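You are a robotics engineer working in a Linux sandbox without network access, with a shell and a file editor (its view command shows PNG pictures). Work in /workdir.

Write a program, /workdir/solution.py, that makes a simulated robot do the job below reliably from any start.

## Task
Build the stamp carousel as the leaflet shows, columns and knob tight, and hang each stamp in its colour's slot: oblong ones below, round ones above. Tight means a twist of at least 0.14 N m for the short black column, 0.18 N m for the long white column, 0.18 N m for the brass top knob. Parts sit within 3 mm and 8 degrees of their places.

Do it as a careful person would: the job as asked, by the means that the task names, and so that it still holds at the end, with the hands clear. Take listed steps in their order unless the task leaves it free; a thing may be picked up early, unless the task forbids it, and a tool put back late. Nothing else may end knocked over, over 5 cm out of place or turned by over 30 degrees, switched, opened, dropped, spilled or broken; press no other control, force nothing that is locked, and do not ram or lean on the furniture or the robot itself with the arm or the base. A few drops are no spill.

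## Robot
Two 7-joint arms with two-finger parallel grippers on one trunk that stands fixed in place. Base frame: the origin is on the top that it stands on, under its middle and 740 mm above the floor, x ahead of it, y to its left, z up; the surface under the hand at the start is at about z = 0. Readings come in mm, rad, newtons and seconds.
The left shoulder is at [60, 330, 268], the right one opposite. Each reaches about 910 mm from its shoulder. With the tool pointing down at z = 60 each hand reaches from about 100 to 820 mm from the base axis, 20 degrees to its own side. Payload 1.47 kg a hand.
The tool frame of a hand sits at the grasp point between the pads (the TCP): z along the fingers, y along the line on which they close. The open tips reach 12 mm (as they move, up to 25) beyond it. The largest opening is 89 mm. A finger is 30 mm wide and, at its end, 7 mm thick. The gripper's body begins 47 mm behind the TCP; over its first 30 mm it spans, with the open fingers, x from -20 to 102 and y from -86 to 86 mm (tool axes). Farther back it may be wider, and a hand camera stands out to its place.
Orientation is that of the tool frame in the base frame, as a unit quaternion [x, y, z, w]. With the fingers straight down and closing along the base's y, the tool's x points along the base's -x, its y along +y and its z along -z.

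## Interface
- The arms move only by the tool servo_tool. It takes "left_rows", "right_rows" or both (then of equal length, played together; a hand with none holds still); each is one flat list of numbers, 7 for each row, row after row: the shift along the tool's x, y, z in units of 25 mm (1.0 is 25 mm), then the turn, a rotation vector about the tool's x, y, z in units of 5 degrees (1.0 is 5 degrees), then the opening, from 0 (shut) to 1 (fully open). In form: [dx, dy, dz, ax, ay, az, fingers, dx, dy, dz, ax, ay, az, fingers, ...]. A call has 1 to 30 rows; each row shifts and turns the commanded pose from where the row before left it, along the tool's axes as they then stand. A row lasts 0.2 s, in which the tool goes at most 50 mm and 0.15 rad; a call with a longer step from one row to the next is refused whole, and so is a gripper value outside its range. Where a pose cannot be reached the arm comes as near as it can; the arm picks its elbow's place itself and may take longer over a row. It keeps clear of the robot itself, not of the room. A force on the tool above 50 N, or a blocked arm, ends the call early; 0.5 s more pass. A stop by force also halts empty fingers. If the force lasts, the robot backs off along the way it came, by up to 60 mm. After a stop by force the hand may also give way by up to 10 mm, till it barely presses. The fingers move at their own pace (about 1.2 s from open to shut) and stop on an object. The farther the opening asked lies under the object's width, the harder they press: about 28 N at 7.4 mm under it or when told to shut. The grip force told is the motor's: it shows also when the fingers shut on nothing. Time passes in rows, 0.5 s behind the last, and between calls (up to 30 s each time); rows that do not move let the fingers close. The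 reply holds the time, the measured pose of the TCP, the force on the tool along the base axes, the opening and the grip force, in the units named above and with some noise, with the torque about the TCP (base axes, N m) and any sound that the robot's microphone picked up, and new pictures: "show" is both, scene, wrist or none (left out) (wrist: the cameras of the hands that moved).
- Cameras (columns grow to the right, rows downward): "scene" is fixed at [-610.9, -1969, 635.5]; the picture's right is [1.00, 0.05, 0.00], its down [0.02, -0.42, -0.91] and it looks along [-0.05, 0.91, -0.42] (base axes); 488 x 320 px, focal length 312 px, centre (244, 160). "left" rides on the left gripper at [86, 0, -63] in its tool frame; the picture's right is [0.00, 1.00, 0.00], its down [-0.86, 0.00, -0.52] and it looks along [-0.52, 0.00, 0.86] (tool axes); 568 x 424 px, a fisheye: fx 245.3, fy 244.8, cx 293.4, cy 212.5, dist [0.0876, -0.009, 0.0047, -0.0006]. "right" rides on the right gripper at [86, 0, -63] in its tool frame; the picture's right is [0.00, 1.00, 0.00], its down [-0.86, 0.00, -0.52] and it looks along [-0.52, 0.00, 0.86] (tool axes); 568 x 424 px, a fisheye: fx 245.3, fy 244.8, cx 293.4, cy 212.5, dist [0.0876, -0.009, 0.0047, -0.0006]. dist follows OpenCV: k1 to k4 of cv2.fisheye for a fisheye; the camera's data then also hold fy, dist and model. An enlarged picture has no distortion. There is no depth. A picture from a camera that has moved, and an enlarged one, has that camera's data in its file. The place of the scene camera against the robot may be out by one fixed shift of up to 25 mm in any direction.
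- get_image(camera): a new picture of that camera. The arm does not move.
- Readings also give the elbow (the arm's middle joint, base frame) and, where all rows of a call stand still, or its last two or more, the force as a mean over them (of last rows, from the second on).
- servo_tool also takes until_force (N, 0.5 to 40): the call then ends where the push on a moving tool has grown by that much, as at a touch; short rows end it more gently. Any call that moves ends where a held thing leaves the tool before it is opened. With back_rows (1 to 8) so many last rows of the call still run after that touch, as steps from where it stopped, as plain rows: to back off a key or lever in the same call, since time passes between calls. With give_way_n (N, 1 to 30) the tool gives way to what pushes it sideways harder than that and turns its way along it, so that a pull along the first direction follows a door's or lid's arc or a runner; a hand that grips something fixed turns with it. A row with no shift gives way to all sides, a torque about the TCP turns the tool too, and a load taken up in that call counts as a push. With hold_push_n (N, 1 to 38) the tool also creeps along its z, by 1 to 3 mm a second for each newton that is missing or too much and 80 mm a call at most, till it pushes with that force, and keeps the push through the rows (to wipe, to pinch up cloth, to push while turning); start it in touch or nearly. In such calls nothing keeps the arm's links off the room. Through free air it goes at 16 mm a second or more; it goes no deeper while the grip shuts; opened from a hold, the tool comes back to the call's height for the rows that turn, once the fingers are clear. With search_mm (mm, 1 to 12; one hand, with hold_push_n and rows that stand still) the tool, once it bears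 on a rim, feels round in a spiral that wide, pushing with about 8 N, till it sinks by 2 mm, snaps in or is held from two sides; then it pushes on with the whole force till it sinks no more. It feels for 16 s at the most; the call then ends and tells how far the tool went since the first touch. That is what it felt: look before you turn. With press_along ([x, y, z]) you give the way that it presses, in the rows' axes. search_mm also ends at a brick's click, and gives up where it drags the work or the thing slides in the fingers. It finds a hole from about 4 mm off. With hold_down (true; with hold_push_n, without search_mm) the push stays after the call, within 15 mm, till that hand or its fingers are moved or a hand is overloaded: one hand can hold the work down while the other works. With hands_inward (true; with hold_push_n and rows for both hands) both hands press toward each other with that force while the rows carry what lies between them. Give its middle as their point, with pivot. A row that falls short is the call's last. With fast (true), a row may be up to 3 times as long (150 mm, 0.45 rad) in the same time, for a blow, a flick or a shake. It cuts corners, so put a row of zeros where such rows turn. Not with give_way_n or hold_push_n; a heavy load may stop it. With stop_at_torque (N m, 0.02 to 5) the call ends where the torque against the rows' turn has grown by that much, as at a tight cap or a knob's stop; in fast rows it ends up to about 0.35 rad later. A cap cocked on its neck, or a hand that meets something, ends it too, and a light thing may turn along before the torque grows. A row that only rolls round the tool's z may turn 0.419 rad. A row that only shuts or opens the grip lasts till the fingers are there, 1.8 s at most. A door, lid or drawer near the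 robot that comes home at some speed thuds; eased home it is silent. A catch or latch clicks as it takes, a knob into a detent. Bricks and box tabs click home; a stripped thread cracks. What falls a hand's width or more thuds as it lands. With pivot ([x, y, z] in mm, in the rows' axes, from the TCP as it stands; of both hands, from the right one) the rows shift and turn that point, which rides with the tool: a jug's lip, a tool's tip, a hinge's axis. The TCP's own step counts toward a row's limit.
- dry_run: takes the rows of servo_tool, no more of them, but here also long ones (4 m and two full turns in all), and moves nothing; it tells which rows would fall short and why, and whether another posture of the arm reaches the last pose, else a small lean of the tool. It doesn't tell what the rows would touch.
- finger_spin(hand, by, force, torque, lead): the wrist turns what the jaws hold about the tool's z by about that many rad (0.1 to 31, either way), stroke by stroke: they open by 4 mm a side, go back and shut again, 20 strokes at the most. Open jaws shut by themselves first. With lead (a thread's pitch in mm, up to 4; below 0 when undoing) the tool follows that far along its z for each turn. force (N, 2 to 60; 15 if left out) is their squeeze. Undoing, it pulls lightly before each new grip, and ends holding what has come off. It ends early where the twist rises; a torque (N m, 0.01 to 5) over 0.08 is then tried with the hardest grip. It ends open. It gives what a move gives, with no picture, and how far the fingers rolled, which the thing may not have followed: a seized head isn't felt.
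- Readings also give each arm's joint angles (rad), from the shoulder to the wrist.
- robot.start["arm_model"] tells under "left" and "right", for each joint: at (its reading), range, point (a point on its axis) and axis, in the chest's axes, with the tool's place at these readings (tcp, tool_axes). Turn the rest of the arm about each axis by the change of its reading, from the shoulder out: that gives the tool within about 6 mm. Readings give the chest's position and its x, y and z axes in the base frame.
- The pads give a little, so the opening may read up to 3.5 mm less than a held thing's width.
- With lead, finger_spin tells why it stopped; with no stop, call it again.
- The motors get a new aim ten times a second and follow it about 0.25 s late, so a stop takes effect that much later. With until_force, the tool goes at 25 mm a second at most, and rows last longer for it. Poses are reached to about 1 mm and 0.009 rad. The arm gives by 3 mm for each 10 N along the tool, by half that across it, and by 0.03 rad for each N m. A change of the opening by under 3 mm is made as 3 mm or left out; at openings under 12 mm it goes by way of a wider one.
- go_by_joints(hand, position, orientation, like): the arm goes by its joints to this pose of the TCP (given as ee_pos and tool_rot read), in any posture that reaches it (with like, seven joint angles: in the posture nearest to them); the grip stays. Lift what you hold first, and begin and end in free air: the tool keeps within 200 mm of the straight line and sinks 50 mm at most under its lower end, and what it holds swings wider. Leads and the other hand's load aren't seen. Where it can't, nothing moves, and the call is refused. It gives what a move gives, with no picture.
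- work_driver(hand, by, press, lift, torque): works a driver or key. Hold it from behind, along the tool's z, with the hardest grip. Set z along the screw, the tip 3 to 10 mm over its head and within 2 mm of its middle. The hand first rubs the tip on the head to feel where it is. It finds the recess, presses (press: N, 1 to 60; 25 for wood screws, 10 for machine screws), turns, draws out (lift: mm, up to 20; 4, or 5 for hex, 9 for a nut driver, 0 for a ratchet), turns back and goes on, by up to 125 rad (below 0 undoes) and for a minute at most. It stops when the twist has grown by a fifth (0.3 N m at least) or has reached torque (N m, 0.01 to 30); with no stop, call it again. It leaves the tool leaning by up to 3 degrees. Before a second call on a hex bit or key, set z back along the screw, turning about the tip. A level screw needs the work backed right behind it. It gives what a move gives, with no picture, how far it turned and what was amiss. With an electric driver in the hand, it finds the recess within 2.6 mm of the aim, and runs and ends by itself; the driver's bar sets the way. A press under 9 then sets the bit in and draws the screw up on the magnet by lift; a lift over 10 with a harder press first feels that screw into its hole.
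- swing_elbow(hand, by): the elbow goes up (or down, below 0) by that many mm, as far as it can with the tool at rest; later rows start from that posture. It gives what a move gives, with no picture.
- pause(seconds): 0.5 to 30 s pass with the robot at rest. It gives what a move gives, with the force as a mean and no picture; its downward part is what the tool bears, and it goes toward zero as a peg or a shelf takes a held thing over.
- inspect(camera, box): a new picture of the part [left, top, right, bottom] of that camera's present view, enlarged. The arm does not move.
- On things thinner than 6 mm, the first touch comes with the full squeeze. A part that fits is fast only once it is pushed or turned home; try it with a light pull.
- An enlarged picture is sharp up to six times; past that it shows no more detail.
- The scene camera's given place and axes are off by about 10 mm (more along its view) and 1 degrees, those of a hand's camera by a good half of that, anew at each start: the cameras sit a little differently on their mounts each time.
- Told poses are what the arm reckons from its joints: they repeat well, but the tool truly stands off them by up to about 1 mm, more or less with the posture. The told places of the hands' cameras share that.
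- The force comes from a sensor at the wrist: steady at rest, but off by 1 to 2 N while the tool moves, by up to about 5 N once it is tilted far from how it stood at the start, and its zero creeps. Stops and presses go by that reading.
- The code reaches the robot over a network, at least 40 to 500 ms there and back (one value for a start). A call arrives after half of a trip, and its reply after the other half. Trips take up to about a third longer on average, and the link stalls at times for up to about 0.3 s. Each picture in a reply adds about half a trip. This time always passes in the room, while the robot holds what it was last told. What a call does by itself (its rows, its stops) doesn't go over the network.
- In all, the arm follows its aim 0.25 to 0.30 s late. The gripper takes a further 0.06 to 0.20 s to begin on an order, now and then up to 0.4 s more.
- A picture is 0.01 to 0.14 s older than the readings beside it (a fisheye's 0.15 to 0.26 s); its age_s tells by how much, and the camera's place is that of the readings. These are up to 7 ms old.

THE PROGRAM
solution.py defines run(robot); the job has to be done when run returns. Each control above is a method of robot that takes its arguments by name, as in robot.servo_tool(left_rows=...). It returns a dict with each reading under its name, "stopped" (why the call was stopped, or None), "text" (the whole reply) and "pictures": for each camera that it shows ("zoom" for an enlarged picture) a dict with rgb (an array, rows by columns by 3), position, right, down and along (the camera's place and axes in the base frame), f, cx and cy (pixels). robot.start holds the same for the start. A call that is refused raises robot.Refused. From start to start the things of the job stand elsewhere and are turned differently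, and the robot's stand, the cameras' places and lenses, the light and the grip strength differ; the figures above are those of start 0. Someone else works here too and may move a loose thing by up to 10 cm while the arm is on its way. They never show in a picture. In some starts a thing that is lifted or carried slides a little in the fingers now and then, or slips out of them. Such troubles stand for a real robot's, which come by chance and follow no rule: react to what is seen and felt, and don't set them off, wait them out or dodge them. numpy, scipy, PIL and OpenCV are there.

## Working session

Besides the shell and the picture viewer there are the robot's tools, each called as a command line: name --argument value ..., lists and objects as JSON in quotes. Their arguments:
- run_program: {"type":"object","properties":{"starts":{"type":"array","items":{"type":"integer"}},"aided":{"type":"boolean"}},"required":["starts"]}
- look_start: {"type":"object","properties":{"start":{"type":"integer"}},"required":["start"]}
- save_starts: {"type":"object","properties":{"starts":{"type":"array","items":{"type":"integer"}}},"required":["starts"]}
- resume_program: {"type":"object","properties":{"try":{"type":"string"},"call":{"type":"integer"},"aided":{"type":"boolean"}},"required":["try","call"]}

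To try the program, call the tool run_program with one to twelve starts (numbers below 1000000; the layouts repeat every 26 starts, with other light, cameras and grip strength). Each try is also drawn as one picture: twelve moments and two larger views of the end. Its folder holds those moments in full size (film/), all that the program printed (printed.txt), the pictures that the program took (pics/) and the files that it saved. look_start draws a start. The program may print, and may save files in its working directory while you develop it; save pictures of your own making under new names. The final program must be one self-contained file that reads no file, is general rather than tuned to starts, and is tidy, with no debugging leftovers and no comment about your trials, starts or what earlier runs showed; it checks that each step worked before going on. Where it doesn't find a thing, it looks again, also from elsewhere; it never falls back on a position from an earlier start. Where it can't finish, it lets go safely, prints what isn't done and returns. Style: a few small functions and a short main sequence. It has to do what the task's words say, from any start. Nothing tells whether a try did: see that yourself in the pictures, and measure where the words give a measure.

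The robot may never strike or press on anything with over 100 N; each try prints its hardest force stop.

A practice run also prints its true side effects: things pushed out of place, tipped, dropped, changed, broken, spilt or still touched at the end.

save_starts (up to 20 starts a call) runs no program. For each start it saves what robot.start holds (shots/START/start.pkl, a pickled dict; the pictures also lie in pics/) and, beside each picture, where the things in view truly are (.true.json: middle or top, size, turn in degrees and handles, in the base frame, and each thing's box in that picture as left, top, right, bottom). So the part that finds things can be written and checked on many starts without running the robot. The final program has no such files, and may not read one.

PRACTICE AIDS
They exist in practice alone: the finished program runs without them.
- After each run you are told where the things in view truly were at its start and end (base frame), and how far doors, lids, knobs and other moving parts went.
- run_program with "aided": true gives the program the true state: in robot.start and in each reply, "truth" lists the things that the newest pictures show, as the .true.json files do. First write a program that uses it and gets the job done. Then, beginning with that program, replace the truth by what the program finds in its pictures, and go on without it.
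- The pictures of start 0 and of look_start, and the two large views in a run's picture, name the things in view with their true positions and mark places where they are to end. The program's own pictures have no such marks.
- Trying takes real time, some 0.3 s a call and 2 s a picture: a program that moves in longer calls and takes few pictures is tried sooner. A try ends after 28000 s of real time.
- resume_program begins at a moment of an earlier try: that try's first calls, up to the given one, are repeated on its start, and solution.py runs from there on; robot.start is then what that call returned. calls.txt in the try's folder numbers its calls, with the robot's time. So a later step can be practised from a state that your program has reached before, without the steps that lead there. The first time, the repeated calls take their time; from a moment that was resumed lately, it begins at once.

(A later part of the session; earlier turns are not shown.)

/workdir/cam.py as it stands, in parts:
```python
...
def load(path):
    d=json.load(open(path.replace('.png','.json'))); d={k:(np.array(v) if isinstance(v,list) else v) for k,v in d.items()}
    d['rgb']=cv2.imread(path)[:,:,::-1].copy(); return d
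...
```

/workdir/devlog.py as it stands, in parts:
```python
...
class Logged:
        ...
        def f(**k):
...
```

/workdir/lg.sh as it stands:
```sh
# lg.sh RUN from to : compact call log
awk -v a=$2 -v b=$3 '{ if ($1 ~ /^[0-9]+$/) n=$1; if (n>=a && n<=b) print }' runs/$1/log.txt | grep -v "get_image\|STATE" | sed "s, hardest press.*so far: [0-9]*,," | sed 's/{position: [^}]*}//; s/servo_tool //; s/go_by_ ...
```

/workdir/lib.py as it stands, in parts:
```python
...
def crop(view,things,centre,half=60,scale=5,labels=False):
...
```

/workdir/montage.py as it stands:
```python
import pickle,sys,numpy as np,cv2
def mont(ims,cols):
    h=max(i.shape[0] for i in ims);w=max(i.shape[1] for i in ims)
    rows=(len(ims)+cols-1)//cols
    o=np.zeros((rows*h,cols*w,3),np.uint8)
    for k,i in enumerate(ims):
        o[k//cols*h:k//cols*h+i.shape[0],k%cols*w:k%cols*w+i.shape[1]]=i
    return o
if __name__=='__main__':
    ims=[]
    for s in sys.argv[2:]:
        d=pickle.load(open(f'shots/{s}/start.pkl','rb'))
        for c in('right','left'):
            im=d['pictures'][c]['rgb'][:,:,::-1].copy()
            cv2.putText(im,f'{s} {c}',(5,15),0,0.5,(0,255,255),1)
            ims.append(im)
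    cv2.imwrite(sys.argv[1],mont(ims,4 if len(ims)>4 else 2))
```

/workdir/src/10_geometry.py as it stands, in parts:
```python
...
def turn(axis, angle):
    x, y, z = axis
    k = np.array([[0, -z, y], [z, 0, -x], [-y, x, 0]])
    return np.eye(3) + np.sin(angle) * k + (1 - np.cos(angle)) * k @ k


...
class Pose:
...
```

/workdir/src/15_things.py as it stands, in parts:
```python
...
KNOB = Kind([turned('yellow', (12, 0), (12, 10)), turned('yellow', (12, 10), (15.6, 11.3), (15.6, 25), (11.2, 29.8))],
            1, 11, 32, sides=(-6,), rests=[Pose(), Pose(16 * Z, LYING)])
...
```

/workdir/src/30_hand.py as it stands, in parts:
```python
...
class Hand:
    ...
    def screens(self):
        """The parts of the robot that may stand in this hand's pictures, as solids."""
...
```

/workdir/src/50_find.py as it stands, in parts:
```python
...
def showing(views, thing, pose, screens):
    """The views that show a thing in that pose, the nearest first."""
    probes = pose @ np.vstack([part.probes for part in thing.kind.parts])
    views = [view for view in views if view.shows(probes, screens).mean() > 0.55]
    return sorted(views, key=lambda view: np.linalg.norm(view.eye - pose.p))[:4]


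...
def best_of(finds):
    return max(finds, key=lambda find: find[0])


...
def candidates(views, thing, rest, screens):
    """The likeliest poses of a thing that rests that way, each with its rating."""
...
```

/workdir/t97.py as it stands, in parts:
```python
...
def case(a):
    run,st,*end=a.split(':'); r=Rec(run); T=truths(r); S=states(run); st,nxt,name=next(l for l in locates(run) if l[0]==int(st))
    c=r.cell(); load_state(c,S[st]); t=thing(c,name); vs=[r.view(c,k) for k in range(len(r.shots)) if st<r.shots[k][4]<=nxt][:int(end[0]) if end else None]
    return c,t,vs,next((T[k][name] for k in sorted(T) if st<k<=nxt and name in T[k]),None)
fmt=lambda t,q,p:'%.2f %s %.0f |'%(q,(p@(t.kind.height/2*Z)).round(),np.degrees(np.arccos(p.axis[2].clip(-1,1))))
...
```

```bash
cd /workdir; for r in 34 36; do n=$(grep -n "DROP brass" runs/078_start$r/log.txt | head -1 | cut -d: -f1); echo "== $r line $n"; grep -o "DROP brass[^[]*" runs/078_start$r/printed.txt; grep -A12 "DROP brass" runs/078_start$r/printed.txt | grep TRUTH | head -3;  tail -n +$n runs/078_start$r/log.txt | grep -E "^# (==|!!|search|fit check_t|STATE)|o:0\}" | grep -v back_off | cut -c1-170 | head -36; done
```

```text
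== 34 line 1210
DROP brass knob travel z205 r133 
# !! Trying again: the brass knob slipped out of the fingers.
# STATE 865
# == locate brass knob
# search brass knob [234.5  98.2   0. ] ax[0. 0. 1.] yaw 0 lab 0.0 0.69*
# STATE 877
# == take brass knob left at [234.5  98.2   0. ] open 44 hold axis [-0.26, 0.0, -0.97] d 97
# fit check_target brass knob q0.44 d[-1.3 -0.8  0. ] w[0. 0. 0.] at[233.1  97.3   0. ]
# fit check_target brass knob q0.41 d[0.3 2.2 0. ] w[0. 0. 0.] at[233.4  99.5   0. ]
# !! Trying again: the fingers did not close well on the brass knob.
# STATE 890
# == take brass knob left at [233.4  99.5   0. ] open 44 hold axis [-0.26, 0.0, -0.97] d 172
# fit check_target brass knob q0.36 d[-0.6 -0.7  0. ] w[0. 0. 0.] at[232.8  98.8   0. ]
# fit check_target brass knob q0.40 d[-1.1 -0.6  0. ] w[0. 0. 0.] at[231.8  98.2   0. ]
# !! Trying again: the fingers did not close well on the brass knob.
# STATE 903
# == take brass knob left at [231.8  98.2   0. ] open 44 hold axis [-0.26, 0.0, -0.97] d 172
# fit check_target brass knob q0.41 d[ 0.4 -0.2  0. ] w[0. 0. 0.] at[232.1  98.    0. ]
# fit check_target brass knob q0.44 d[-0.8  0.3  0. ] w[0. 0. 0.] at[231.3  98.4   0. ]
# !! Trying again: the fingers did not close well on the brass knob.
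# STATE 914
# == take brass knob left at [231.3  98.4   0. ] open 44 hold axis [-0.26, 0.0, -0.97] d 172
# fit check_target brass knob q0.41 d[ 0.6 -0.1  0. ] w[0. 0. 0.] at[231.9  98.2   0. ]
# fit check_target brass knob q0.40 d[0.2 0.1 0. ] w[0. 0. 0.] at[232.   98.3   0. ]
# !! Trying again: the fingers did not close well on the brass knob.
# STATE 926
# == take brass knob left at [232.   98.3   0. ] open 44 hold axis [-0.26, 0.0, -0.97] d 172
# fit check_target brass knob q0.47 d[ 0.3 -0.2  0. ] w[0. 0. 0.] at[232.3  98.1   0. ]
# fit check_target brass knob q0.39 d[-0.9  0.2  0. ] w[0. 0. 0.] at[231.5  98.3   0. ]
# !! Trying again: the fingers did not close well on the brass knob.
# STATE 937
# == take brass knob left at [231.5  98.3   0. ] open 44 hold axis [-0.26, 0.0, -0.97] d 172
# fit check_target brass knob q0.47 d[ 1.  -0.6  0. ] w[0. 0. 0.] at[232.5  97.7   0. ]
# fit check_target brass knob q0.38 d[-0.8  0.4  0. ] w[0. 0. 0.] at[231.6  98.1   0. ]
# !! Trying again: the fingers did not close well on the brass knob.
# STATE 949
# == take brass knob left at [231.6  98.1   0. ] open 44 hold axis [-0.26, 0.0, -0.97] d 172
== 36 line 712
DROP brass knob travel z84 r214 
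# !! Trying again: the brass knob slipped out of the fingers.
# STATE 603
# == locate brass knob
# search brass knob LOST 0.30 0.30 0.30 0.29 0.28 0.28 0.27 0.27 0.26 0.26 0.26 0.26 0.25 0.25 0.25 0.25 0.25 0.25 0.24 0.24 0.24 0.24 0.24 0.24 0.24 0.24 0.24 0.23 0.23 
# search brass knob [ 33.5 -66.6   2.8] ax[0.2 0.1 1. ] yaw -25 lab 0.0 0.55* 0.54 0.54 0.53 0.52 0.51 0.51 0.50 0.48 0.48 0.46 0.46 0.45 0.45 0.45 0.45 0.45 0.45 0.45 0.
# STATE 628
# == take brass knob left at [ 33.5 -66.6   2.8] open 44 hold axis [-0.24, -0.23, -0.94] d -37
# fit check_target brass knob q0.54 d[ 2.5 -3.   0. ] w[0. 0. 0.] at[ 36.  -69.6   2.8]
# !! Trying again: the brass knob is not where it was.
# STATE 635
# == take brass knob left at [ 42.3 -67.   31.8] open 32 hold axis [-0.78, -0.19, 0.6] d -6
# fit check_target brass knob q0.56 d[-2.   2.2  0. ] w[0. 0. 0.] at[ 40.3 -64.8  31.8]
# fit check_target brass knob q0.57 d[0.1 0.7 0. ] w[0. 0. 0.] at[ 40.4 -64.1  31.8]
# !! Trying again: the brass knob slipped out of the fingers.
# STATE 649
# == locate brass knob
# search brass knob [ 66.6 -64.8   0. ] ax[0. 0. 1.] yaw 17 lab 0.0 0.61* 0.57 0.57 0.57 0.56 0.56 0.56 0.56 0.56
# STATE 663
# == take brass knob right at [ 66.6 -64.8   0. ] open 50 hold axis [0.0, 0.0, -1.0] d -34
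# fit check_target brass knob q0.62 d[ 1.  -0.5  0. ] w[0. 0. 0.] at[ 67.6 -65.3   0. ]
# fit check_target brass knob q0.61 d[-0.2 -0.2  0. ] w[0. 0. 0.] at[ 67.3 -65.5   0. ]
# STATE 673
# == seat brass knob right
# !! Trying again: the brass knob does not go into its place.
# STATE 693
# == find_carousel 
# STATE 709
# == seat brass knob right
# STATE 713
# == set_down brass knob right
# STATE 721
# == take brass knob left at [144.1  11.3   0. ] open 50 hold axis [0.0, -0.0, -1.0] d 175
# fit check_target brass knob q0.24 d[ 0.4 -0.1  0. ] w[ 0.  0. -0.] at[144.5  11.2   0. ]
# search brass knob [147.8  22.    0. ] ax[0. 0. 1.] yaw 17 lab 0.0 0.59 0.59 0.59 0.58 0.57* 0.57* 0.54 0.54 0.54 0.53 0.53 0.53 0.53 0.52 0.52 0.52 0.52 0.51 0.51 0.51 
# !! Trying again: the brass knob is not where it was.
# STATE 730
```

```bash
cd /workdir && W=200 sh lg.sh 078_start34 877 892 | cut -c1-200; W=200 sh lg.sh 078_start36 635 649 | cut -c1-200;  W=200 sh lg.sh 078_start36 668 693 | cut -c1-170; cat lib.py | head -60; python3 - <<'E'
import pickle
for run,lo,hi in(('34',865,960),('36',600,800)):
    rec=pickle.load(open(f'/workdir/runs/078_start{run}/rec.pkl','rb')); rec=[r for r in rec if not isinstance(r[2],str)]; last=None
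    for k in range(lo,hi):
        t=rec[k][2].get('truth'); t=t['things'] if isinstance(t,dict) else t or []
        for q in t:
            if 'knob' in q['name']:
                s=(q.get('centre'),q.get('tilt'))
                if s!=last: print(run,k,s); last=s
E
```

```text
# search brass knob [234.5  98.2   0. ] ax[0. 0. 1.] yaw 0 lab 0.0 0.69*
# == take brass knob left at [234.5  98.2   0. ] open 44 hold axis [-0.26, 0.0, -0.97] d 97
878 2053.1 L {n:1,o:44} p[193.6,59.3,335.3] F[0.2,-0.2,1.2] w43.9
879 2055.2 go L  p[227.0,114.5,131.9] F[0.1,-0.2,1.2] w43.9 dq0.01 j[0.42,-0.88,0.5,3.03,0.78,0.81,1.94]
880 2056.5 go L  p[232.0,119.2,106.5] F[0.1,0.0,1.1] w43.9 dq0.01 j[0.42,-0.73,0.5,3.03,0.78,0.71,1.95]
# fit check_target brass knob q0.44 d[-1.3 -0.8  0. ] w[0. 0. 0.] at[233.1  97.3   0. ]
883 2059.7 L {n:1,d:[-0.6,-1.4,0.2],o:44} p[230.6,118.5,106.3] F[0.3,-0.3,1.2] w43.9
884 2063.5 L {uf:3,n:3,d:[0.0,-0.0,70.1],o:44} p[233.2,100.0,38.7] F[0.9,-0.1,1.6] w43.9
# fit check_target brass knob q0.41 d[0.3 2.2 0. ] w[0. 0. 0.] at[233.4  99.5   0. ]
887 2066.6 L {n:1,d:[2.3,0.6,-0.6],o:44} p[232.8,102.4,38.6] F[0.3,-0.3,1.2] w43.9
888 2068.1 L {n:1,o:0} p[233.2,102.4,38.9] F[0.3,-0.5,1.7] w37.7
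# !! Trying again:the fingers did not close well on the brass knob.
# == back_off 
889 2069.7 L {n:1,o:52} p[233.2,102.4,38.8] F[0.2,-0.2,1.0] w52.1
890 2071.0 L {n:2,d:[-0.0,-0.0,-40.0],o:52} p[232.0,112.8,77.1] F[0.0,-0.2,1.3] w52.1
# == take brass knob left at [233.4  99.5   0. ] open 44 hold axis [-0.26, 0.0, -0.97] d 172
891 2072.9 L {n:1,o:44} p[232.1,112.4,77.0] F[0.0,-0.3,1.4] w43.9
892 2075.8 go L  p[151.3,192.0,164.5] F[0.2,-0.4,1.5] w43.9 dq0.00 j[0.34,-0.9,-0.06,2.96,0.43,1.47,0.5]
635 1289.4 L {n:2,d:[-0.0,0.0,-40.0],o:44} p[49.9,-92.1,145.3] F[0.3,-0.4,0.5] w43.9
# == take brass knob left at [ 42.3 -67.   31.8] open 32 hold axis [-0.78, -0.19, 0.6] d -6
636 1292.7 L {n:1,o:32} p[50.1,-92.8,144.9] F[0.3,-0.2,0.4] w32.0
637 1296.5 go L  p[513.3,26.5,241.5] F[0.4,-0.5,0.8] w32.0 dq0.08 j[0.95,0.22,-0.5,1.78,0.39,1.14,-1.92]
638 1299.1 go L  p[86.1,-95.8,72.7] F[0.0,-1.2,0.4] w32.0 dq0.01 j[1.19,0.75,0.0,1.62,0.54,1.7,-2.71]
# fit check_target brass knob q0.56 d[-2.   2.2  0. ] w[0. 0. 0.] at[ 40.3 -64.8  31.8]
641 1301.2 L {n:1,d:[1.4,0.8,2.4],o:32} p[83.9,-93.6,73.6] F[0.3,-1.5,0.5] w32.0
642 1304.5 L {uf:3,n:2,d:[-0.0,0.0,49.0],o:32} p[48.2,-71.7,49.2] F[0.0,-1.3,0.4] w32.0
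# fit check_target brass knob q0.57 d[0.1 0.7 0. ] w[0. 0. 0.] at[ 40.4 -64.1  31.8]
645 1306.7 L {n:1,d:[0.9,0.4,1.5],o:32} p[48.3,-71.7,49.2] F[0.1,-1.3,0.4] w32.0
646 1308.1 L {n:1,o:0} p[48.3,-71.7,49.3] F[0.0,-1.4,0.6] w23.5
647 1309.4 L {n:4,d:[73.7,-0.0,-42.3],o:0} p[47.5,-71.3,133.4] F[-0.1,-0.8,0.4] w0.0 stopped in row 4 (left hand):the held thing left the tool; the commanded pose is now the measured one
# !! Trying again:the brass knob slipped out of the fingers.
# == back_off 
648 1310.7 L {n:1,o:14} p[47.6,-71.1,133.0] F[0.3,-1.2,0.5] w13.9
649 1311.7 L {n:2,d:[0.0,-0.0,-40.0],o:14} p[76.5,-89.5,153.8] F[0.0,-1.1,0.6] w13.9
# == locate brass knob
668 1339.0 R {n:1,d:[1.1,0.2,0.0],o:50} p[66.5,-63.6,109.8] F[1.8,0.0,-1.0] w49.6
669 1342.6 R {uf:3,n:3,d:[0.0,0.0,74.0],o:50} p[66.2,-63.9,35.2] F[1.8,0.2,-1.1] w49.6
# fit check_target brass knob q0.61 d[-0.2 -0.2  0. ] w[0. 0. 0.] at[ 67.3 -65.5   0. ]
672 1345.3 R {n:1,o:0} p[66.2,-63.8,35.4] F[1.9,0.0,-0.8] w34.0
673 1346.8 R {n:4,d:[0.0,0.0,-85.0],o:0} p[66.3,-64.9,120.3] F[1.7,0.1,-2.5] w33.3
# == seat brass knob right
674 1349.9 go R  p[319.2,113.0,277.2] F[1.7,0.3,-2.4] w33.3 dq0.07 j[1.11,0.12,-0.07,1.76,0.0,1.26,-0.0]
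# fit check_hold brass knob q0.49 d[ 0.  -0.2  0. ] w[ 0. -0. -0.] at[319.8 111.9 242. ]
# fit check_carousel small disc q0.63 d[-0.   0.2  0. ] w[0. 0. 0.] at[319.7 112.  176. ]
677 1352.4 R {n:1,d:[0.0,0.2,0.0],o:0} p[318.8,113.0,277.4] F[1.8,0.4,-2.3] w33.3
678 1354.5 R {uf:3,n:2,d:[-0.1,0.0,36.0],o:0} p[318.6,112.9,240.9] F[1.6,0.1,-2.3] w33.3
679 1356.3 R {uf:3,n:10,d:[-0.0,0.0,15.0],o:0} p[318.6,113.3,235.8] F[1.3,0.0,-0.6] w33.3 TOUCH6
680 1358.2 R {n:6,d:[0.0,-0.0,0.2],o:0,w:[-0.0,-0.0,34.0]} p[318.9,113.4,235.8] F[2.5,0.5,-1.0] w33.3
681 1360.6 R {uf:3,n:9,d:[0.0,0.0,-8.0],o:0} p[318.7,112.6,243.9] F[1.6,0.1,-2.5] w33.3
682 1362.8 R {uf:3,n:10,d:[-0.1,-0.0,15.0],o:0} p[319.2,113.2,235.7] F[1.7,-0.2,-0.5] w33.3 TOUCH8
683 1374.3 R {hold_push_n:10,search_mm:5,,n:3,o:0} p[311.3,114.5,229.5] F[1.1,-0.1,-0.4] w31.6 the right tool went since the first touch:[-8.2, 1.4, -6.2] stopped in row 
684 1376.1 R {n:6,d:[-0.0,-0.0,0.2],o:0,w:[-0.0,-0.0,34.0]} p[311.1,114.7,229.6] F[1.7,0.5,-0.7] w31.6
685 1378.6 R {uf:3,n:9,d:[-0.0,-0.0,-8.0],o:0} p[311.0,114.5,237.6] F[1.7,0.2,-2.6] w31.6
686 1380.8 R {uf:3,n:10,d:[0.1,0.0,15.0],o:0} p[311.1,114.8,229.6] F[1.6,0.1,-0.6] w31.6 TOUCH8
687 1398.0 R {hold_push_n:10,search_mm:5,,n:3,o:0} p[312.2,120.3,227.1] F[2.5,10.8,5.2] w31.6 the right tool went since the first touch:[1.0, 5.2, -2.5]
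688 1400.1 R {n:7,d:[0.0,0.0,0.2],o:0,w:[0.0,-0.0,34.0]} p[315.0,120.1,228.3] F[5.5,11.0,7.2] w31.6
689 1400.9 R {n:1,d:[-1.0,-3.6,-2.1],o:0} p[316.1,121.8,227.7] F[5.2,9.4,3.7] w31.6
690 1401.8 R {n:1,d:[-0.7,-3.2,-1.0],o:0} p[316.8,122.6,227.7] F[2.3,4.1,4.7] w31.6
691 1402.6 R {n:1,d:[-0.3,-1.4,-1.4],o:0} p[317.2,122.8,227.6] F[0.8,2.7,3.1] w31.6
692 1405.1 R {uf:3,n:9,d:[-0.1,-0.2,-8.0],o:0} p[317.6,121.6,231.2] F[1.3,0.2,-2.7] w31.6
# !! Trying again:the brass knob does not go into its place.
# == back_off 
693 1406.1 R {n:2,d:[0.0,0.0,-40.0],o:0} p[317.4,120.7,271.3] F[1.7,0.2,-2.7] w31.6
# == find_carousel 
import glob,pickle,json,time,os
exec(''.join(open(f).read() for f in sorted(glob.glob('/workdir/'+os.environ.get("SRC","src")+'/*.py'))))
np.set_printoptions(precision=1, suppress=True, linewidth=200)
from montage import mont
class Dummy:
    class Refused(Exception): pass
    def __init__(s,start): s.start=start
def shot(n): return Cell(Dummy(pickle.load(open(f'/workdir/shots/{n}/start.pkl','rb'))))
def draw(view,things,scale=2):
    im=cv2.resize(view.rgb[:,:,::-1],None,fx=scale,fy=scale,interpolation=cv2.INTER_CUBIC)
    for t,pose in things:
        for part in t.kind.parts+t.kind.marks+t.kind.details+t.kind.labels:
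            _,px,_=view.outline(pose@part.corners)
            for u in px[view.framed(px)]: cv2.circle(im,tuple(np.rint((u+.5)*scale-.5).astype(int).tolist()),1,(255,0,255),-1)
    return im
PAL=dict(table=(150,140,110),steel=None,wood=(140,80,30),red=(255,0,0),orange=(255,140,0),yellow=(255,255,0),green=(0,170,0),teal=(0,220,220),blue=(0,0,255),purple=(170,0,220),grey=(120,150,190),white=(255,255,255),black=(0,0,0))
def labelmap(view):
    im=np.full(view.rgb.shape,90,np.uint8)
    for k,c in PAL.items():
        if c: im[view.bits&BITS[k]>0]=c[::-1]
    im[(view.bits&BITS['white']>0)&(view.bits&BITS['grey']>0)]=(240,210,190)
    return im
def explain(h,q):
    tool,near,far=h.arm.body(q); end=placed(tool,h.end_balls()); every=np.vstack([near[-4:],far,end]); g=h.cell.solids().gap(every)
    it=h.cell.fixed(); k=int(np.argmin([Solids([i]).gap(every).min() for i in it]))
    return dict(q=q.round(2).tolist(),p=tool.p.round().tolist(),solid=round(g.min()),which=(k,int(g.argmin())),self1=round(ball_gap(end,near)),self2=round(ball_gap(far[-5:],near)+30),rival=round(ball_gap(every,h.other.berth())))
_route=Hand.route
def route_dbg(s,goal,m):
    r=_route(s,goal,m)
    if not r and m<18: os.environ.get('V') and print('ROUTE FAIL',s.name,explain(s,s.q),explain(s,goal),sep='\n  ')
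    return r
Hand.route=route_dbg
class Rec:
    def __init__(s,run):
        s.dir=sorted(glob.glob(f'/workdir/runs/{run}'))[-1]; s.rec=pickle.load(open(s.dir+'/rec.pkl','rb'))
        s.files=sorted([f for f in glob.glob(s.dir+'/pics/*.png') if '/000_' not in f],key=lambda f:int(os.path.basename(f).split('_')[0]))
        s.files=s.files[len(s.files)-sum(len(r['pictures']) for _,_,r in s.rec[1:] if not isinstance(r,str)):]
        s.start=s.rec[0][2]; s.shots=[]; reply=s.start; k=0; n=0
        for name,args,r in s.rec[1:]:
            if isinstance(r,str): continue
            n+=1
            if 'left_ee_pos' in r: reply=r
            for cam,p in r['pictures'].items():
                s.shots.append((cam,reply,p,s.files[k],n)); k+=1
        s.last=reply
    def cell(s): return Cell(Dummy(s.start))
    def view(s,c,k):
        cam,reply,p,f,n=s.shots[k]; c.reply=reply
        v=View(c.hands[cam=='right'],dict(p,rgb=cv2.imread(f)[:,:,::-1].copy())); v.k=k; return v
def truth(n):
    out={}
    for h in('left','right'):
        for t in json.load(open(f'/workdir/shots/{n%26}/pics/000_{h}.true.json'))['things']: out[t['name'].replace('slotted ','')]=t
    return out
def report(c,n,finds=None):
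    T=truth(n); o=[]
    for t in c.things[1:]:
        s=f'{t.name:20s}'
        if t.pose is None: s+=' LOST'
        else:
34 865 ([235.0, 98.0, 16.0], 90)
36 611 ([36.0, -65.0, 15.0], 180)
36 646 ([36.0, -64.0, 15.0], 180)
36 647 ([66.0, -64.0, 16.0], 90)
36 648 ([66.0, -65.0, 16.0], 90)
36 672 ([66.0, -64.0, 16.0], 90)
36 673 ([66.0, -65.0, 101.0], 90)
36 674 ([318.0, 113.0, 258.0], 89)
36 678 ([318.0, 113.0, 221.0], 89)
36 679 ([318.0, 113.0, 216.0], 90)
36 681 ([318.0, 113.0, 224.0], 90)
36 682 ([319.0, 113.0, 216.0], 90)
36 683 ([309.0, 114.0, 211.0], 93)
36 684 ([309.0, 115.0, 211.0], 93)
36 685 ([309.0, 114.0, 220.0], 93)
36 686 ([309.0, 115.0, 211.0], 93)
36 687 ([310.0, 121.0, 210.0], 99)
36 688 ([314.0, 121.0, 211.0], 98)
36 689 ([315.0, 123.0, 210.0], 98)
36 690 ([315.0, 124.0, 210.0], 98)
36 691 ([316.0, 124.0, 210.0], 98)
36 692 ([316.0, 122.0, 214.0], 98)
36 693 ([316.0, 122.0, 254.0], 98)
36 695 ([316.0, 123.0, 295.0], 98)
36 696 ([385.0, -178.0, 368.0], 97)
36 697 ([257.0, -368.0, 361.0], 98)
36 698 ([257.0, -368.0, 362.0], 98)
36 745 ([315.0, 117.0, 258.0], 70)
36 746 ([307.0, 2.0, 235.0], 62)
36 747 ([244.0, -84.0, 100.0], 52)
36 766 ([274.0, -112.0, 16.0], 90)
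36 776 ([273.0, -112.0, 16.0], 90)
36 777 ([273.0, -112.0, 101.0], 90)
36 778 ([294.0, -20.0, 235.0], 90)
36 779 ([317.0, 113.0, 259.0], 90)
36 780 ([317.0, 113.0, 258.0], 90)
36 785 ([242.0, -88.0, 102.0], 72)
36 786 ([241.0, -88.0, 39.0], 72)
36 787 ([242.0, -87.0, 16.0], 72)
36 788 ([247.0, -90.0, 16.0], 90)
```

```bash
cd /workdir && cat t109.py; sed -n 60,100p lib.py; sed -n '/^def headings/,$p' src/25_vision.py
```

```text
# strays on recorded locates: t109.py RUN:state:nviews ...
from t97 import *
import lib
lib.WW=float(os.environ.get('WW',2))
for a in sys.argv[1:]:
    c,t,vs,tr=case(a); sc=c.screens(); t0=time.process_time(); F=strays(c,vs,t,sc); m=np.array(tr['centre'],float)
    good=[f for f in F if np.linalg.norm(f[1]@(t.kind.height/2*Z)-m)<7 and abs(np.degrees(np.arccos(f[1].axis[2].clip(-1,1)))-tr['tilt'])<15]; bad=[f for f in F if not any(f is g for g in good)]
    print(a,t.name,len(vs),tr['centre'],tr['tilt'],'GOOD',len(good),fmt(t,*best_of(good)) if good else '-','gap %.0f'%sc.gap(placed(best_of(good or F or [(0,Pose())])[1],t.kind.balls)).min(),'BAD',fmt(t,*best_of(bad))+' gap %.0f'%sc.gap(placed(best_of(bad)[1],t.kind.balls)).min() if bad else '-','%.0fs'%(time.process_time()-t0),flush=True)
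        else:
            s+=f' {t.pose.p.round()} ax{t.pose.axis.round(1)}'
            if t.name in T:
                tr=T[t.name]; s+=f" err{(t.pose.p[:2]-tr['centre'][:2])}"
                if 'oblong' in t.name: s+=' dyaw %.0f lab %.1f'%(np.degrees(wrap(t.pose.yaw-np.radians(tr['yaw']-90))),t.label)
                if 'disc' in t.name: s+=' dyaw %.1f'%np.degrees(wrap(t.pose.yaw-np.radians(tr['yaw'])))
        if finds: s+=' | '+' '.join('%.2f%s'%(r,'*' if p is t.pose else '' if p.axis[2]>.9 else 'L') for r,th,p in sorted(finds,key=lambda f:-f[0]) if th is t)
        o.append(s)
    return '\n'.join(o)
def crop(view,things,centre,half=60,scale=5,labels=False):
    u,v=np.rint(view.project(np.array(centre,float))).astype(int); k=int(half)
    im=draw(view,things,scale); pad=k*scale
    im=cv2.copyMakeBorder(im,pad,pad,pad,pad,0); u=int(np.clip(u,0,567)); v=int(np.clip(v,0,423))
    out=im[v*scale:(v+2*k)*scale,u*scale:(u+2*k)*scale]
    if labels:
        lm=cv2.copyMakeBorder(cv2.resize(labelmap(view),None,fx=scale,fy=scale,interpolation=0),pad,pad,pad,pad,0)
        out=np.hstack([out,lm[v*scale:(v+2*k)*scale,u*scale:(u+2*k)*scale]])
    return out
def prepare(run,mid=None):
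    r=Rec(run); c=r.cell()
    if mid is None:
        for k in range(5):
            q,p=base_in(c,r.view(c,k))
            if q>.4: break
        mid=p.p[:2]
    c.middle=np.array([*mid,0.]); c.base.pose=Pose(c.middle)
    vs=[r.view(c,k) for k in range(len(r.shots))]
    ps=[calibrate(c,h,[v for v in vs if v.hand is h]) for h in c.hands]
    c.base.pose=ps[0]; c.hands[1].bias=ps[1].p-ps[0].p
    return r,c,vs
def thing(c,name): return next(t for t in c.things if name in t.name)
def load_state(c,s):
    U=lambda p: None if p is None else Pose(p[0],np.array(p[1]))
    c.middle=np.array(s['middle']); c.leaflet=np.array(s.get('leaflet') or c.middle+[219,-20,0])
    for t,(a,b,d,e,f) in zip(c.things,s['things']): t.pose,t.last_seen,t.seated,t.tight,t.label=U(a),U(b),d,e,f
    for h,(a,b,tc,d,e,f,g,i) in zip(c.hands,s['hands']):
        h.bias,h.mount,h.table_colour,h.aim,h.opening,h.load,h.hold,h.rest=np.array(a),np.array(b),np.float32(tc),U(d),e,f and c.things[f],U(g),np.array(i)
def states(run): return pickle.load(open(sorted(glob.glob(f'/workdir/runs/{run}'))[-1]+'/states.pkl','rb'))
def surveyed(run):
    r=Rec(run); c=r.cell(); S=states(run); n=min(k for k in S if isinstance(k,int)); load_state(c,S[n]); poses=[t.pose for t in c.things]
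    for t in c.things[1:]: t.pose=None
def headings(kind, rest):
    """The axes of a thing that rests that way, for each way that it may face."""
    return np.array([turn(Z, bearing(way)) @ rest.R for way in circle(kind.turns if rest.axis[2] > 0.9 else 24)])


def guesses(view, kind, cue, rest, screens):
    """The likeliest poses, each with its score, for a thing resting that way where the colour of its cue shows."""
    middle, step = rest @ cue.middle, np.clip(cue.half[0] / 8, 3.5, 7)
    pixels = np.argwhere(view.bits[::2, ::2] & BITS[cue.colour])[:, ::-1] * 2
    spots, first = np.unique(np.rint(view.on_plane(pixels, middle[2])[:, :2] / step) @ [1, 1j], return_index=True)
    spots = np.c_[spots.real * step, spots.imag * step, np.full(len(spots), middle[2])]
    spots = spots[view.shows_table(pixels[first], screens) & (np.linalg.norm(spots - view.eye, axis=1) < 750)]
    if len(spots) == 0:
        return []
    rings = np.multiply.outer([0.65 * cue.half[0], cue.half[0] + 12], circle(8))
    pixels = view.project(spots[:, None, None] + rings)
    inside, outside = np.where(view.framed(pixels), view.has(pixels, cue.colour), 0.6).mean(2).T
    order = np.argsort(outside - 2 * inside)
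    order = order[((inside > 0.55) & (outside < 0.7))[order]][:150]
    spots, spill = spots[order], (outside[order, None] - 0.25).clip(0)
    axes = headings(kind, rest)
    origins = spots[:, None] - axes @ cue.middle
    scores, best = likeness(view, kind, origins, axes) - spill / 2, []
    while len(best) < 3 and scores.max(initial=0) > 0.55:
        spot, way = np.unravel_index(scores.argmax(), scores.shape)
        near = np.linalg.norm(spots - spots[spot], axis=1) < 1.5 * cue.half[0] + 8
        middle = np.average(origins[near, way], 0, np.exp(40 * scores[near, way]))
        best.append((scores[spot, way], Pose(middle, axes[way])))
        scores[near] = 0
    return best
```

```bash
cd /workdir && cat t97.py; sed -n '/^class Trace/,/^def headings/p' src/25_vision.py; ls runs/078_start34/pics | wc -l; grep -c "locate brass" runs/078_start3[46]/log.txt;  for r in 34 36; do grep -B1 "locate brass" runs/078_start$r/log.txt | grep STATE | tr '\n' ' '; echo; done
```

```text
# t97.py RUN:state[:end] ... : the new guesses on the views of a locate
from lib import *
from t69 import truths
import sys
def locates(run):
    L=open(Rec(run).dir+'/log.txt').read().split('\n'); st=None
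    for i,l in enumerate(L):
        if l.startswith('# STATE'): st=int(l.split()[2])
        if l.startswith('# == locate'): yield st,next((int(x.split()[2]) for x in L[i:] if x.startswith('# STATE')),10**6),l[12:]
def case(a):
    run,st,*end=a.split(':'); r=Rec(run); T=truths(r); S=states(run); st,nxt,name=next(l for l in locates(run) if l[0]==int(st))
    c=r.cell(); load_state(c,S[st]); t=thing(c,name); vs=[r.view(c,k) for k in range(len(r.shots)) if st<r.shots[k][4]<=nxt][:int(end[0]) if end else None]
    return c,t,vs,next((T[k][name] for k in sorted(T) if st<k<=nxt and name in T[k]),None)
fmt=lambda t,q,p:'%.2f %s %.0f |'%(q,(p@(t.kind.height/2*Z)).round(),np.degrees(np.arccos(p.axis[2].clip(-1,1))))
if __name__=='__main__':
  ims=[]
  for a in sys.argv[1:]:
    c,t,vs,tr=case(a); sc=c.screens(); near=[v for v in vs if apart(v.eye,c.base.pose.p)<320]
    print(a,t.name,len(near),'views; truth',tr and (tr['centre'],tr['tilt'],round(apart(np.array(tr['centre']),c.base.pose.p)))); F=[]
    for part in {t.kind.main,t.kind.parts[0]}:
        t0=time.process_time(); m=spots_for(near,part,c.base.pose.p,sc)
        if len(m):
            g=aslant(near,t.kind,part,m,sc); f=[settle(near,t,g,sc,l) for l in (True,False)]; F+=f
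            print('   %-14s %.0fs'%(part.colour,time.process_time()-t0),m[:1],fmt(t,0,g),*[fmt(t,*x) for x in f])
    p=best_of(F)[1]; m=np.array(tr['centre'],float) if tr else p@(t.kind.height/2*Z)
    for v in (sorted(vs,key=lambda v:np.linalg.norm(v.eye-m)-1000*v.shows(m[None],sc)[0])*4)[:4]: ims.append(crop(v,[(t,p)],m,50,3))
  cv2.imwrite('v/a.png',np.vstack([np.hstack(ims[k:k+4]) for k in range(0,len(ims),4)]))
class Trace:
    """The edges that a view shows near the outline of a thing in a supposed pose."""

    def __init__(self, view, thing, pose, screens, reach):
        kind, bodies, found = thing.kind, thing.kind.parts + thing.kind.labels, []
        own = Solids(thing.solids(pose, bodies))
        self.view, self.scale = view, view.picture['f'] / np.linalg.norm(pose @ kind.main.middle - view.eye)
        for index, part in enumerate(bodies + kind.marks + kind.details):
            points, pixels, normals = view.outline(pose @ part.corners)
            seen = view.shows(points, screens) & ~own.hide(points, view.eye)[np.arange(len(bodies)) != index].any(0)
            off, merit = view.edges(pixels, normals, part.colour, int(np.clip(reach * self.scale, 2, 14)))
            found.append(np.c_[pose.inverse() @ points, normals, pixels + off[:, None] * normals, merit,
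                               np.full(len(off), -1 if part in kind.marks else index)][seen])
        found = np.vstack(found)
        self.points, self.normals, self.pixels = found[:, :3], found[:, 3:5], found[:, 5:7]
        self.merit, self.part = found[:, 7], found[:, 8]

    def misses(self, pose):
        return ((self.view.project(pose @ self.points) - self.pixels) * self.normals).sum(1)

    def agreement(self, pose):
        return self.merit * np.exp(-(self.misses(pose) / (1.1 + 0.7 * self.scale)) ** 2)


def fit(views, thing, pose, screens, freedom, axes=np.eye(3), reaches=(5, 3, 1.5)):
    """Moves a thing's pose, by about the given freedom along and round the axes, till its outline meets the edges.
    Returns the pose and the share of the outline that is borne out."""
    pivot, state = Pose(pose @ thing.kind.main.middle, axes), np.zeros(6)
    local = pivot.inverse() @ pose
    foot = pose @ thing.kind.parts[0].probes
    hidden = thing.kind.labels and all(view.shows(foot, screens).mean() < 0.3 for view in views)
    if thing.kind.turns == 1 or hidden:  # the turn about its own axis does not show
        freedom = freedom * np.r_[1, 1, 1, np.abs(pose.axis @ axes) < 0.7]

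    def moved(x):
        return pivot.nudged((x * freedom)[:3], (x * freedom)[3:]) @ local

    for reach in reaches:
        traces = [Trace(view, thing, moved(state), screens, reach) for view in views]
        weight = np.concatenate([trace.merit for trace in traces])
        if weight.sum() < 6:
            return pose, 0.0
        for _ in range(4):
            trials = [np.concatenate([trace.misses(trial) for trace in traces])
                      for trial in map(moved, state + 1e-3 * np.eye(7, 6, -1))]
            slopes = (np.array(trials[1:]) - trials[0]) / 1e-3
            pull = slopes * weight / (1 + (trials[0] / (0.3 * reach + 0.3)) ** 2)
            state = state - np.linalg.solve(pull @ slopes.T + np.eye(6), pull @ trials[0] + state)
    pose = moved(state)
    agreement = np.concatenate([trace.agreement(pose) for trace in traces])
    part = np.concatenate([trace.part for trace in traces])
    shares = [agreement[part == k].mean() for k in thing.kind.telling if (part == k).sum() > 4]
    return pose, (agreement.mean() + min(shares, default=0)) / 2 * min(1, len(part) / 25)


def likeness(view, kind, origins, axes, screens=None, stride=1):
    """For many poses at once, how much of a thing's inside has the right colour; what is out of sight counts half."""
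    score, weight = 0, 0
    for part in kind.parts + kind.marks:
        points = origins[..., None, :] + part.probes[::8 if part in kind.marks else stride] @ np.swapaxes(axes, -1, -2)
        pixels = view.project(points)
        shaded, credit = ('table', 0.7 if kind.faint else 0.4) if part.colour == 'white' else (kind.main.colour, 0.4)
        match = np.maximum(view.has(pixels, part.colour), credit * view.has(pixels, shaded))
        if kind.labels and part is kind.parts[0]:  # a label that faces up has the table's colour in the shade
            match = np.maximum(match, 0.7 * view.has(pixels, 'paper') * (axes[..., 2, :1] > 0.7))
        seen = view.shows(points, screens) if screens else view.framed(pixels)
        share = 0.3 if min(part.half) < 4.5 and part is not kind.main else 1
        score, weight = score + share * np.where(seen, match, 0.5).mean(-1), weight + share
    return score / weight


def standing_out(view, kind, origins, axes):
    """For many poses at once, how well the sides of a thing's parts stand out from what is behind them."""
    score = 0
    for part, side in product(kind.parts, (1, -1)):
        spine = part.middle + np.outer([-0.7, 0, 0.7], part.half[-1] * Z)
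        spine = origins[..., None, :] + spine @ np.swapaxes(axes, -1, -2)
        across = side * unit(np.cross(axes[..., None, :, 2], spine - view.eye))
        inner, outer = (view.project(spine + (part.half[0] + step) * across) for step in (-3.5, 3.5))
        shades = [view.rgb[view.index(pixels)].astype(np.float32) for pixels in (inner, outer)]
        contrast = np.abs(shades[0] - shades[1]).sum(-1) / (shades[0].sum(-1) + 75)
        score = score + (contrast.clip(0, 0.2) * view.has(inner, part.colour)).mean(-1)
    return score


def headings(kind, rest):
552
runs/078_start34/log.txt:1
runs/078_start36/log.txt:2
# STATE 865 
# STATE 603 # STATE 649 
```

```bash
cd /workdir && cat > t111.py <<'E'
from t97 import *
ims=[]
UP=Pose(KNOB.height*Z,turn(Y,np.pi))
for a in sys.argv[1:]:
    c,t,vs,tr=case(a); sc=c.screens(); row=[]
    m=np.array(tr['centre'],float) if tr else None
    print(a,len(vs),tr and (tr['centre'],tr['tilt']))
    for rest in (*KNOB.rests,UP):
        t0=time.process_time(); F=candidates(vs,t,rest,sc); print('   ',*[fmt(t,*f) for f in sorted(F,key=lambda f:-f[0])[:4]],'%.1fs'%(time.process_time()-t0))
        row.append(best_of(F) if F else (0,Pose()))
    p=best_of(row)[1]; m=p@(15*Z)
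    for v in (showing(vs,t,p,sc)*4)[:4]: ims.append(np.hstack([crop(v,[],m,26,3),crop(v,[(t,p)],m,26,3)]))
cv2.imwrite('v1.png',np.vstack([np.hstack(ims[k:k+4]) for k in range(0,len(ims),4)]))
E
python3 t111.py 078_start34:865 078_start36:603 078_start36:649
```

```text
078_start34:865 4 None
    0.69 [234.  98.  15.] 0 | 0.1s
    0.66 [234.  98.  16.] 90 | 0.51 [234.  98.  16.] 90 | 0.35 [235.  98.  16.] 90 | 0.29 [240. 102.  16.] 90 | 0.3s
    0.57 [236. 100.  15.] 180 | 0.56 [236.  99.  15.] 180 | 0.54 [237. 100.  15.] 180 | 0.51 [234.  98.  15.] 180 | 0.6s
078_start36:603 7 None
    0.46 [ 38. -66.  15.] 0 | 0.45 [ 38. -66.  15.] 0 | 0.45 [ 38. -66.  15.] 0 | 0.45 [ 37. -66.  15.] 0 | 0.6s
    0.35 [ 38. -66.  16.] 90 | 0.34 [ 38. -66.  16.] 90 | 0.33 [ 38. -66.  16.] 90 | 0.32 [ 38. -66.  16.] 90 | 1.2s
    0.46 [ 37. -65.  15.] 180 | 0.46 [ 37. -65.  15.] 180 | 0.46 [ 37. -65.  15.] 180 | 0.46 [ 37. -65.  15.] 180 | 0.7s
078_start36:649 4 None
    0.61 [ 67. -65.  15.] 0 | 0.57 [ 66. -65.  15.] 0 | 0.57 [ 67. -65.  15.] 0 | 0.57 [ 66. -65.  15.] 0 | 0.5s
    0.69 [ 67. -65.  16.] 90 | 0.68 [ 67. -65.  16.] 90 | 0.50 [ 67. -66.  16.] 90 | 0.25 [ 70. -68.  16.] 90 | 0.4s
    0.54 [ 65. -65.  15.] 180 | 0.51 [ 66. -64.  15.] 180 | 0.50 [ 65. -64.  15.] 180 | 0.50 [ 66. -64.  15.] 180 | 0.6s
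```

View /workdir/v1.png

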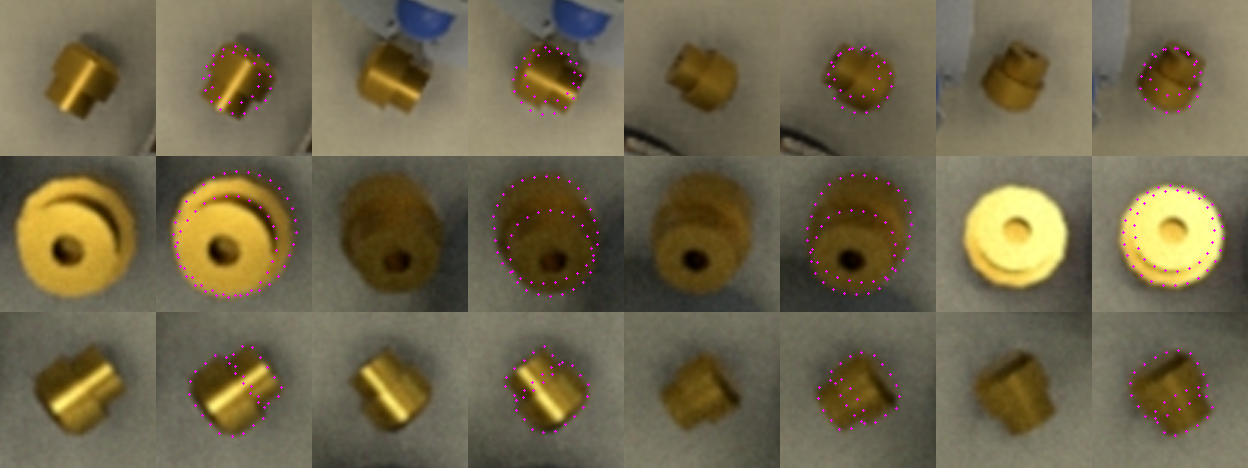

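```bash
cd /workdir && sed -n '1,/^class Trace/p' src/25_vision.py | head -135; cat t69.py | head -14
```

```text
# ---------------------------------------------------------------- seeing

HUES = {  # logs of red over green and of blue over both, against the table's colour; pale and full shades
    'table': [(0, 0), (-0.04, 0.15), (0.02, -0.1)], 'wood': [(0.13, -0.22), (0.22, -0.42)],
    'red': [(0.5, -0.25), (0.95, -0.55)], 'orange': [(0.46, -0.72), (0.58, -1.2)],
    'yellow': [(0.12, -0.75), (0.18, -1.25)], 'green': [(-0.4, -0.06), (-0.75, -0.15)],
    'teal': [(-0.5, 0.35), (-1.05, 0.67)], 'blue': [(-0.17, 0.6), (-0.42, 1.0)],
    'purple': [(0.22, 0.35), (0.43, 0.62)]}
BITS = {name: 1 << k for k, name in enumerate([*HUES, 'black', 'grey', 'white', 'steel', 'not grey'])}
BITS['paper'], BITS['wood or paper'] = BITS['table'] | BITS['white'], BITS['wood'] | BITS['white']
BITS['wood in any light'] = BITS['wood'] | BITS['yellow'] | BITS['orange']


def hues(rgb):
    red, green, blue = np.moveaxis(np.log(rgb + 0.06), -1, 0)
    return red - green, blue - (red + green) / 2, np.maximum(np.maximum(red, green), blue) - 0.06


def name_colours(rgb):
    """For each pixel, the bits of the colours that it may have; the picture is given in units of the table's colour."""
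    warm, cool, light = hues(cv2.GaussianBlur(rgb, (0, 0), 0.7))
    codes = np.array([BITS[name] for name, shades in HUES.items() for _ in shades], np.uint16)
    bits = codes[np.argmin([(warm - a) ** 2 + (cool - b) ** 2 for shades in HUES.values() for a, b in shades], 0)]
    cool = cool - 0.08 * light
    bare = ((np.abs(warm) < 0.05) & (np.abs(cool) < 0.035) & (light > -0.8)).astype(np.float32)
    light = light - cv2.blur(light * bare, (91, 91)) / (cv2.blur(bare, (91, 91)) + 0.05)
    plain = bits == BITS['table']
    bits[plain] = 0
    for name, rule in dict(table=(cool < 0.05) & (light > -0.9), black=(light - 1.5 * cool < -0.66) & (light < -0.35),
                           grey=(cool > 0.075) & (light > -0.7), steel=(cool > 0.04) | (light < -0.5),
                           white=(light + 7 * cool > 0.36) & (light > -0.35)).items():
        bits[plain & rule] |= BITS[name]
    bits[bits & BITS['grey'] == 0] |= BITS['not grey']
    return bits


class View:
    """A picture of a hand's camera."""

    def __init__(self, hand, picture):
        self.hand, self.picture = hand, picture
        self.told_axes = np.array([picture['right'], picture['down'], picture['along']], float)
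        self.focal, self.centre = np.array([[picture['f'], picture['fy']], [picture['cx'], picture['cy']]])
        self.rgb, self.robot = picture['rgb'], Solids(hand.screens())
        pixels = np.mgrid[4:self.rgb.shape[1]:8, 4:self.rgb.shape[0]:8].reshape(2, -1).T
        pixels = pixels[self.shows_table(pixels, hand.cell.screens())]
        if len(pixels) > 60:
            samples = self.rgb[pixels[:, 1], pixels[:, 0]].astype(float)
            samples = samples[samples.max(1) > 0.6 * np.percentile(samples.max(1), 80)]
            warm, cool, _ = hues(samples / 120)
            typical = np.argsort(cool)[len(cool) // 6:len(cool) // 3]
            alike = np.hypot(warm - np.median(warm[typical]), cool - np.median(cool[typical]))
            hand.table_colour = np.median(samples[alike <= max(0.05, alike.min())], 0).astype(np.float32)
        self.table_colour = hand.table_colour
        self.bits = name_colours(self.rgb / self.table_colour)

    @property
    def eye(self):
        return self.picture['position'] - self.hand.bias + self.hand.mount[:3] @ self.told_axes

    @property
    def axes(self):
        return cv2.Rodrigues(self.hand.mount[3:])[0] @ self.told_axes

    def bend(self, angle):
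        (a, b, c, d), square = self.picture['dist'], angle ** 2
        return 1 + square * (a + square * (b + square * (c + square * d)))

    def project(self, points):
        local = (points - self.eye) @ self.axes.T
        off = np.hypot(local[..., :1], local[..., 1:2]) + 1e-9
        angle = np.minimum(np.arctan2(off, local[..., 2:]), 1.7)
        return local[..., :2] * (angle * self.bend(angle) / off) * self.focal + self.centre

    def on_plane(self, pixels, height):
        flat = (pixels - self.centre) / self.focal
        angle = off = np.hypot(flat[:, :1], flat[:, 1:]) + 1e-9
        for _ in range(8):
            angle = off / self.bend(angle)
        rays = np.c_[flat / off * np.sin(angle), np.cos(angle)] @ self.axes
        return self.eye + rays * (height - self.eye[2]) / np.minimum(rays[:, 2:], -1e-3)

    def framed(self, pixels):
        """Whether pixels lie within the picture and the lens's circle."""
        height, width = self.rgb.shape[:2]
        u, v = pixels[..., 0], pixels[..., 1]
        return ((u > 3) & (u < width - 4) & (v > 3) & (v < height - 4)
                & (np.hypot(u - self.centre[0], v - self.centre[1]) < 0.48 * width))

    def shows(self, points, screens):
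        seen = self.framed(self.project(points))
        for solids in (self.robot, screens):
            if seen.any():
                seen[seen] = ~solids.hide(points[seen], self.eye).any(0)
        return seen

    def shows_table(self, pixels, screens):
        points = self.on_plane(pixels, 0.5)
        clear = self.hand.cell.on_table(points)
        clear[clear] = self.shows(points[clear], screens)
        return clear

    def index(self, pixels):
        u, v = np.moveaxis(np.rint(pixels).astype(int), -1, 0)
        return v.clip(0, self.rgb.shape[0] - 1), u.clip(0, self.rgb.shape[1] - 1)

    def has(self, pixels, colour):
        return self.bits[self.index(pixels)] & BITS[colour] > 0

    def outline(self, corners):
        """Points on the outline of a convex body, their pixels and the outward normals there."""
        middle, eye = corners.mean(0), self.eye
        local = (corners - eye) @ frame(middle - eye, self.axes[1] + 0.01)
        flat = local[:, :2] / np.maximum(local[:, 2:], 1)
        hull = cv2.convexHull(np.float32(1000 * flat), returnPoints=False)[:, 0]
        hull = np.r_[hull, hull[0]]
        run = np.r_[0, np.cumsum(np.linalg.norm(np.diff(self.project(corners[hull]), axis=0), axis=1))]
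        count = int(np.clip(run[-1] / 4, 12, 90))
        at = (np.arange(count) + np.array([[0.5], [0.4], [0.6]])) / count * run[-1]
        points = np.stack([np.interp(at, run, corners[hull, k]) for k in range(3)], 2)
        pixels, before, after = self.project(points)
        normals = unit((after - before)[:, ::-1] * [1, -1])
        normals *= np.sign(((pixels - self.project(middle)) * normals).sum(1, keepdims=True))
        return points[0], pixels, normals

    def edges(self, pixels, normals, colour, reach):
        """How far along each normal the edge of that colour lies, and how well it looks the part."""
        steps = np.arange(-2 * reach - 4, 2 * reach + 5) / 2
        lines = np.float32(pixels[:, None] + steps[:, None] * normals[:, None])
        shades = cv2.remap(self.rgb, lines[..., 0], lines[..., 1], cv2.INTER_CUBIC).astype(float)
        slope = np.linalg.norm(shades[:, 4:] - shades[:, :-4], axis=2)
        match = self.has(lines, colour)
        inside, outside = match[:, :-8] | match[:, 1:-7], ~match[:, 8:]
        before, here, after = slope[:, 1:-3], slope[:, 2:-2], slope[:, 3:-1]
        contrast = here / (shades[:, 4:-4].sum(2) / 3 + 25) * (here >= before) * (here >= after)
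# hung stamps: fit against truth
from lib import *
import sys
def truths(r):
    n=0; out={}
    for name,args,rep in r.rec[1:]:
        if isinstance(rep,str): continue
        n+=1; t=rep.get('truth'); t=t['things'] if isinstance(t,dict) else t or []
        if rep['pictures']: out[n]={q['name'].replace('slotted ',''):q for q in t}
    return out
if __name__=='__main__':
  rows=[]
  for d in sorted(glob.glob('runs/04[0-2]*')):
    run=d[5:]; T=truths(Rec(run))
```

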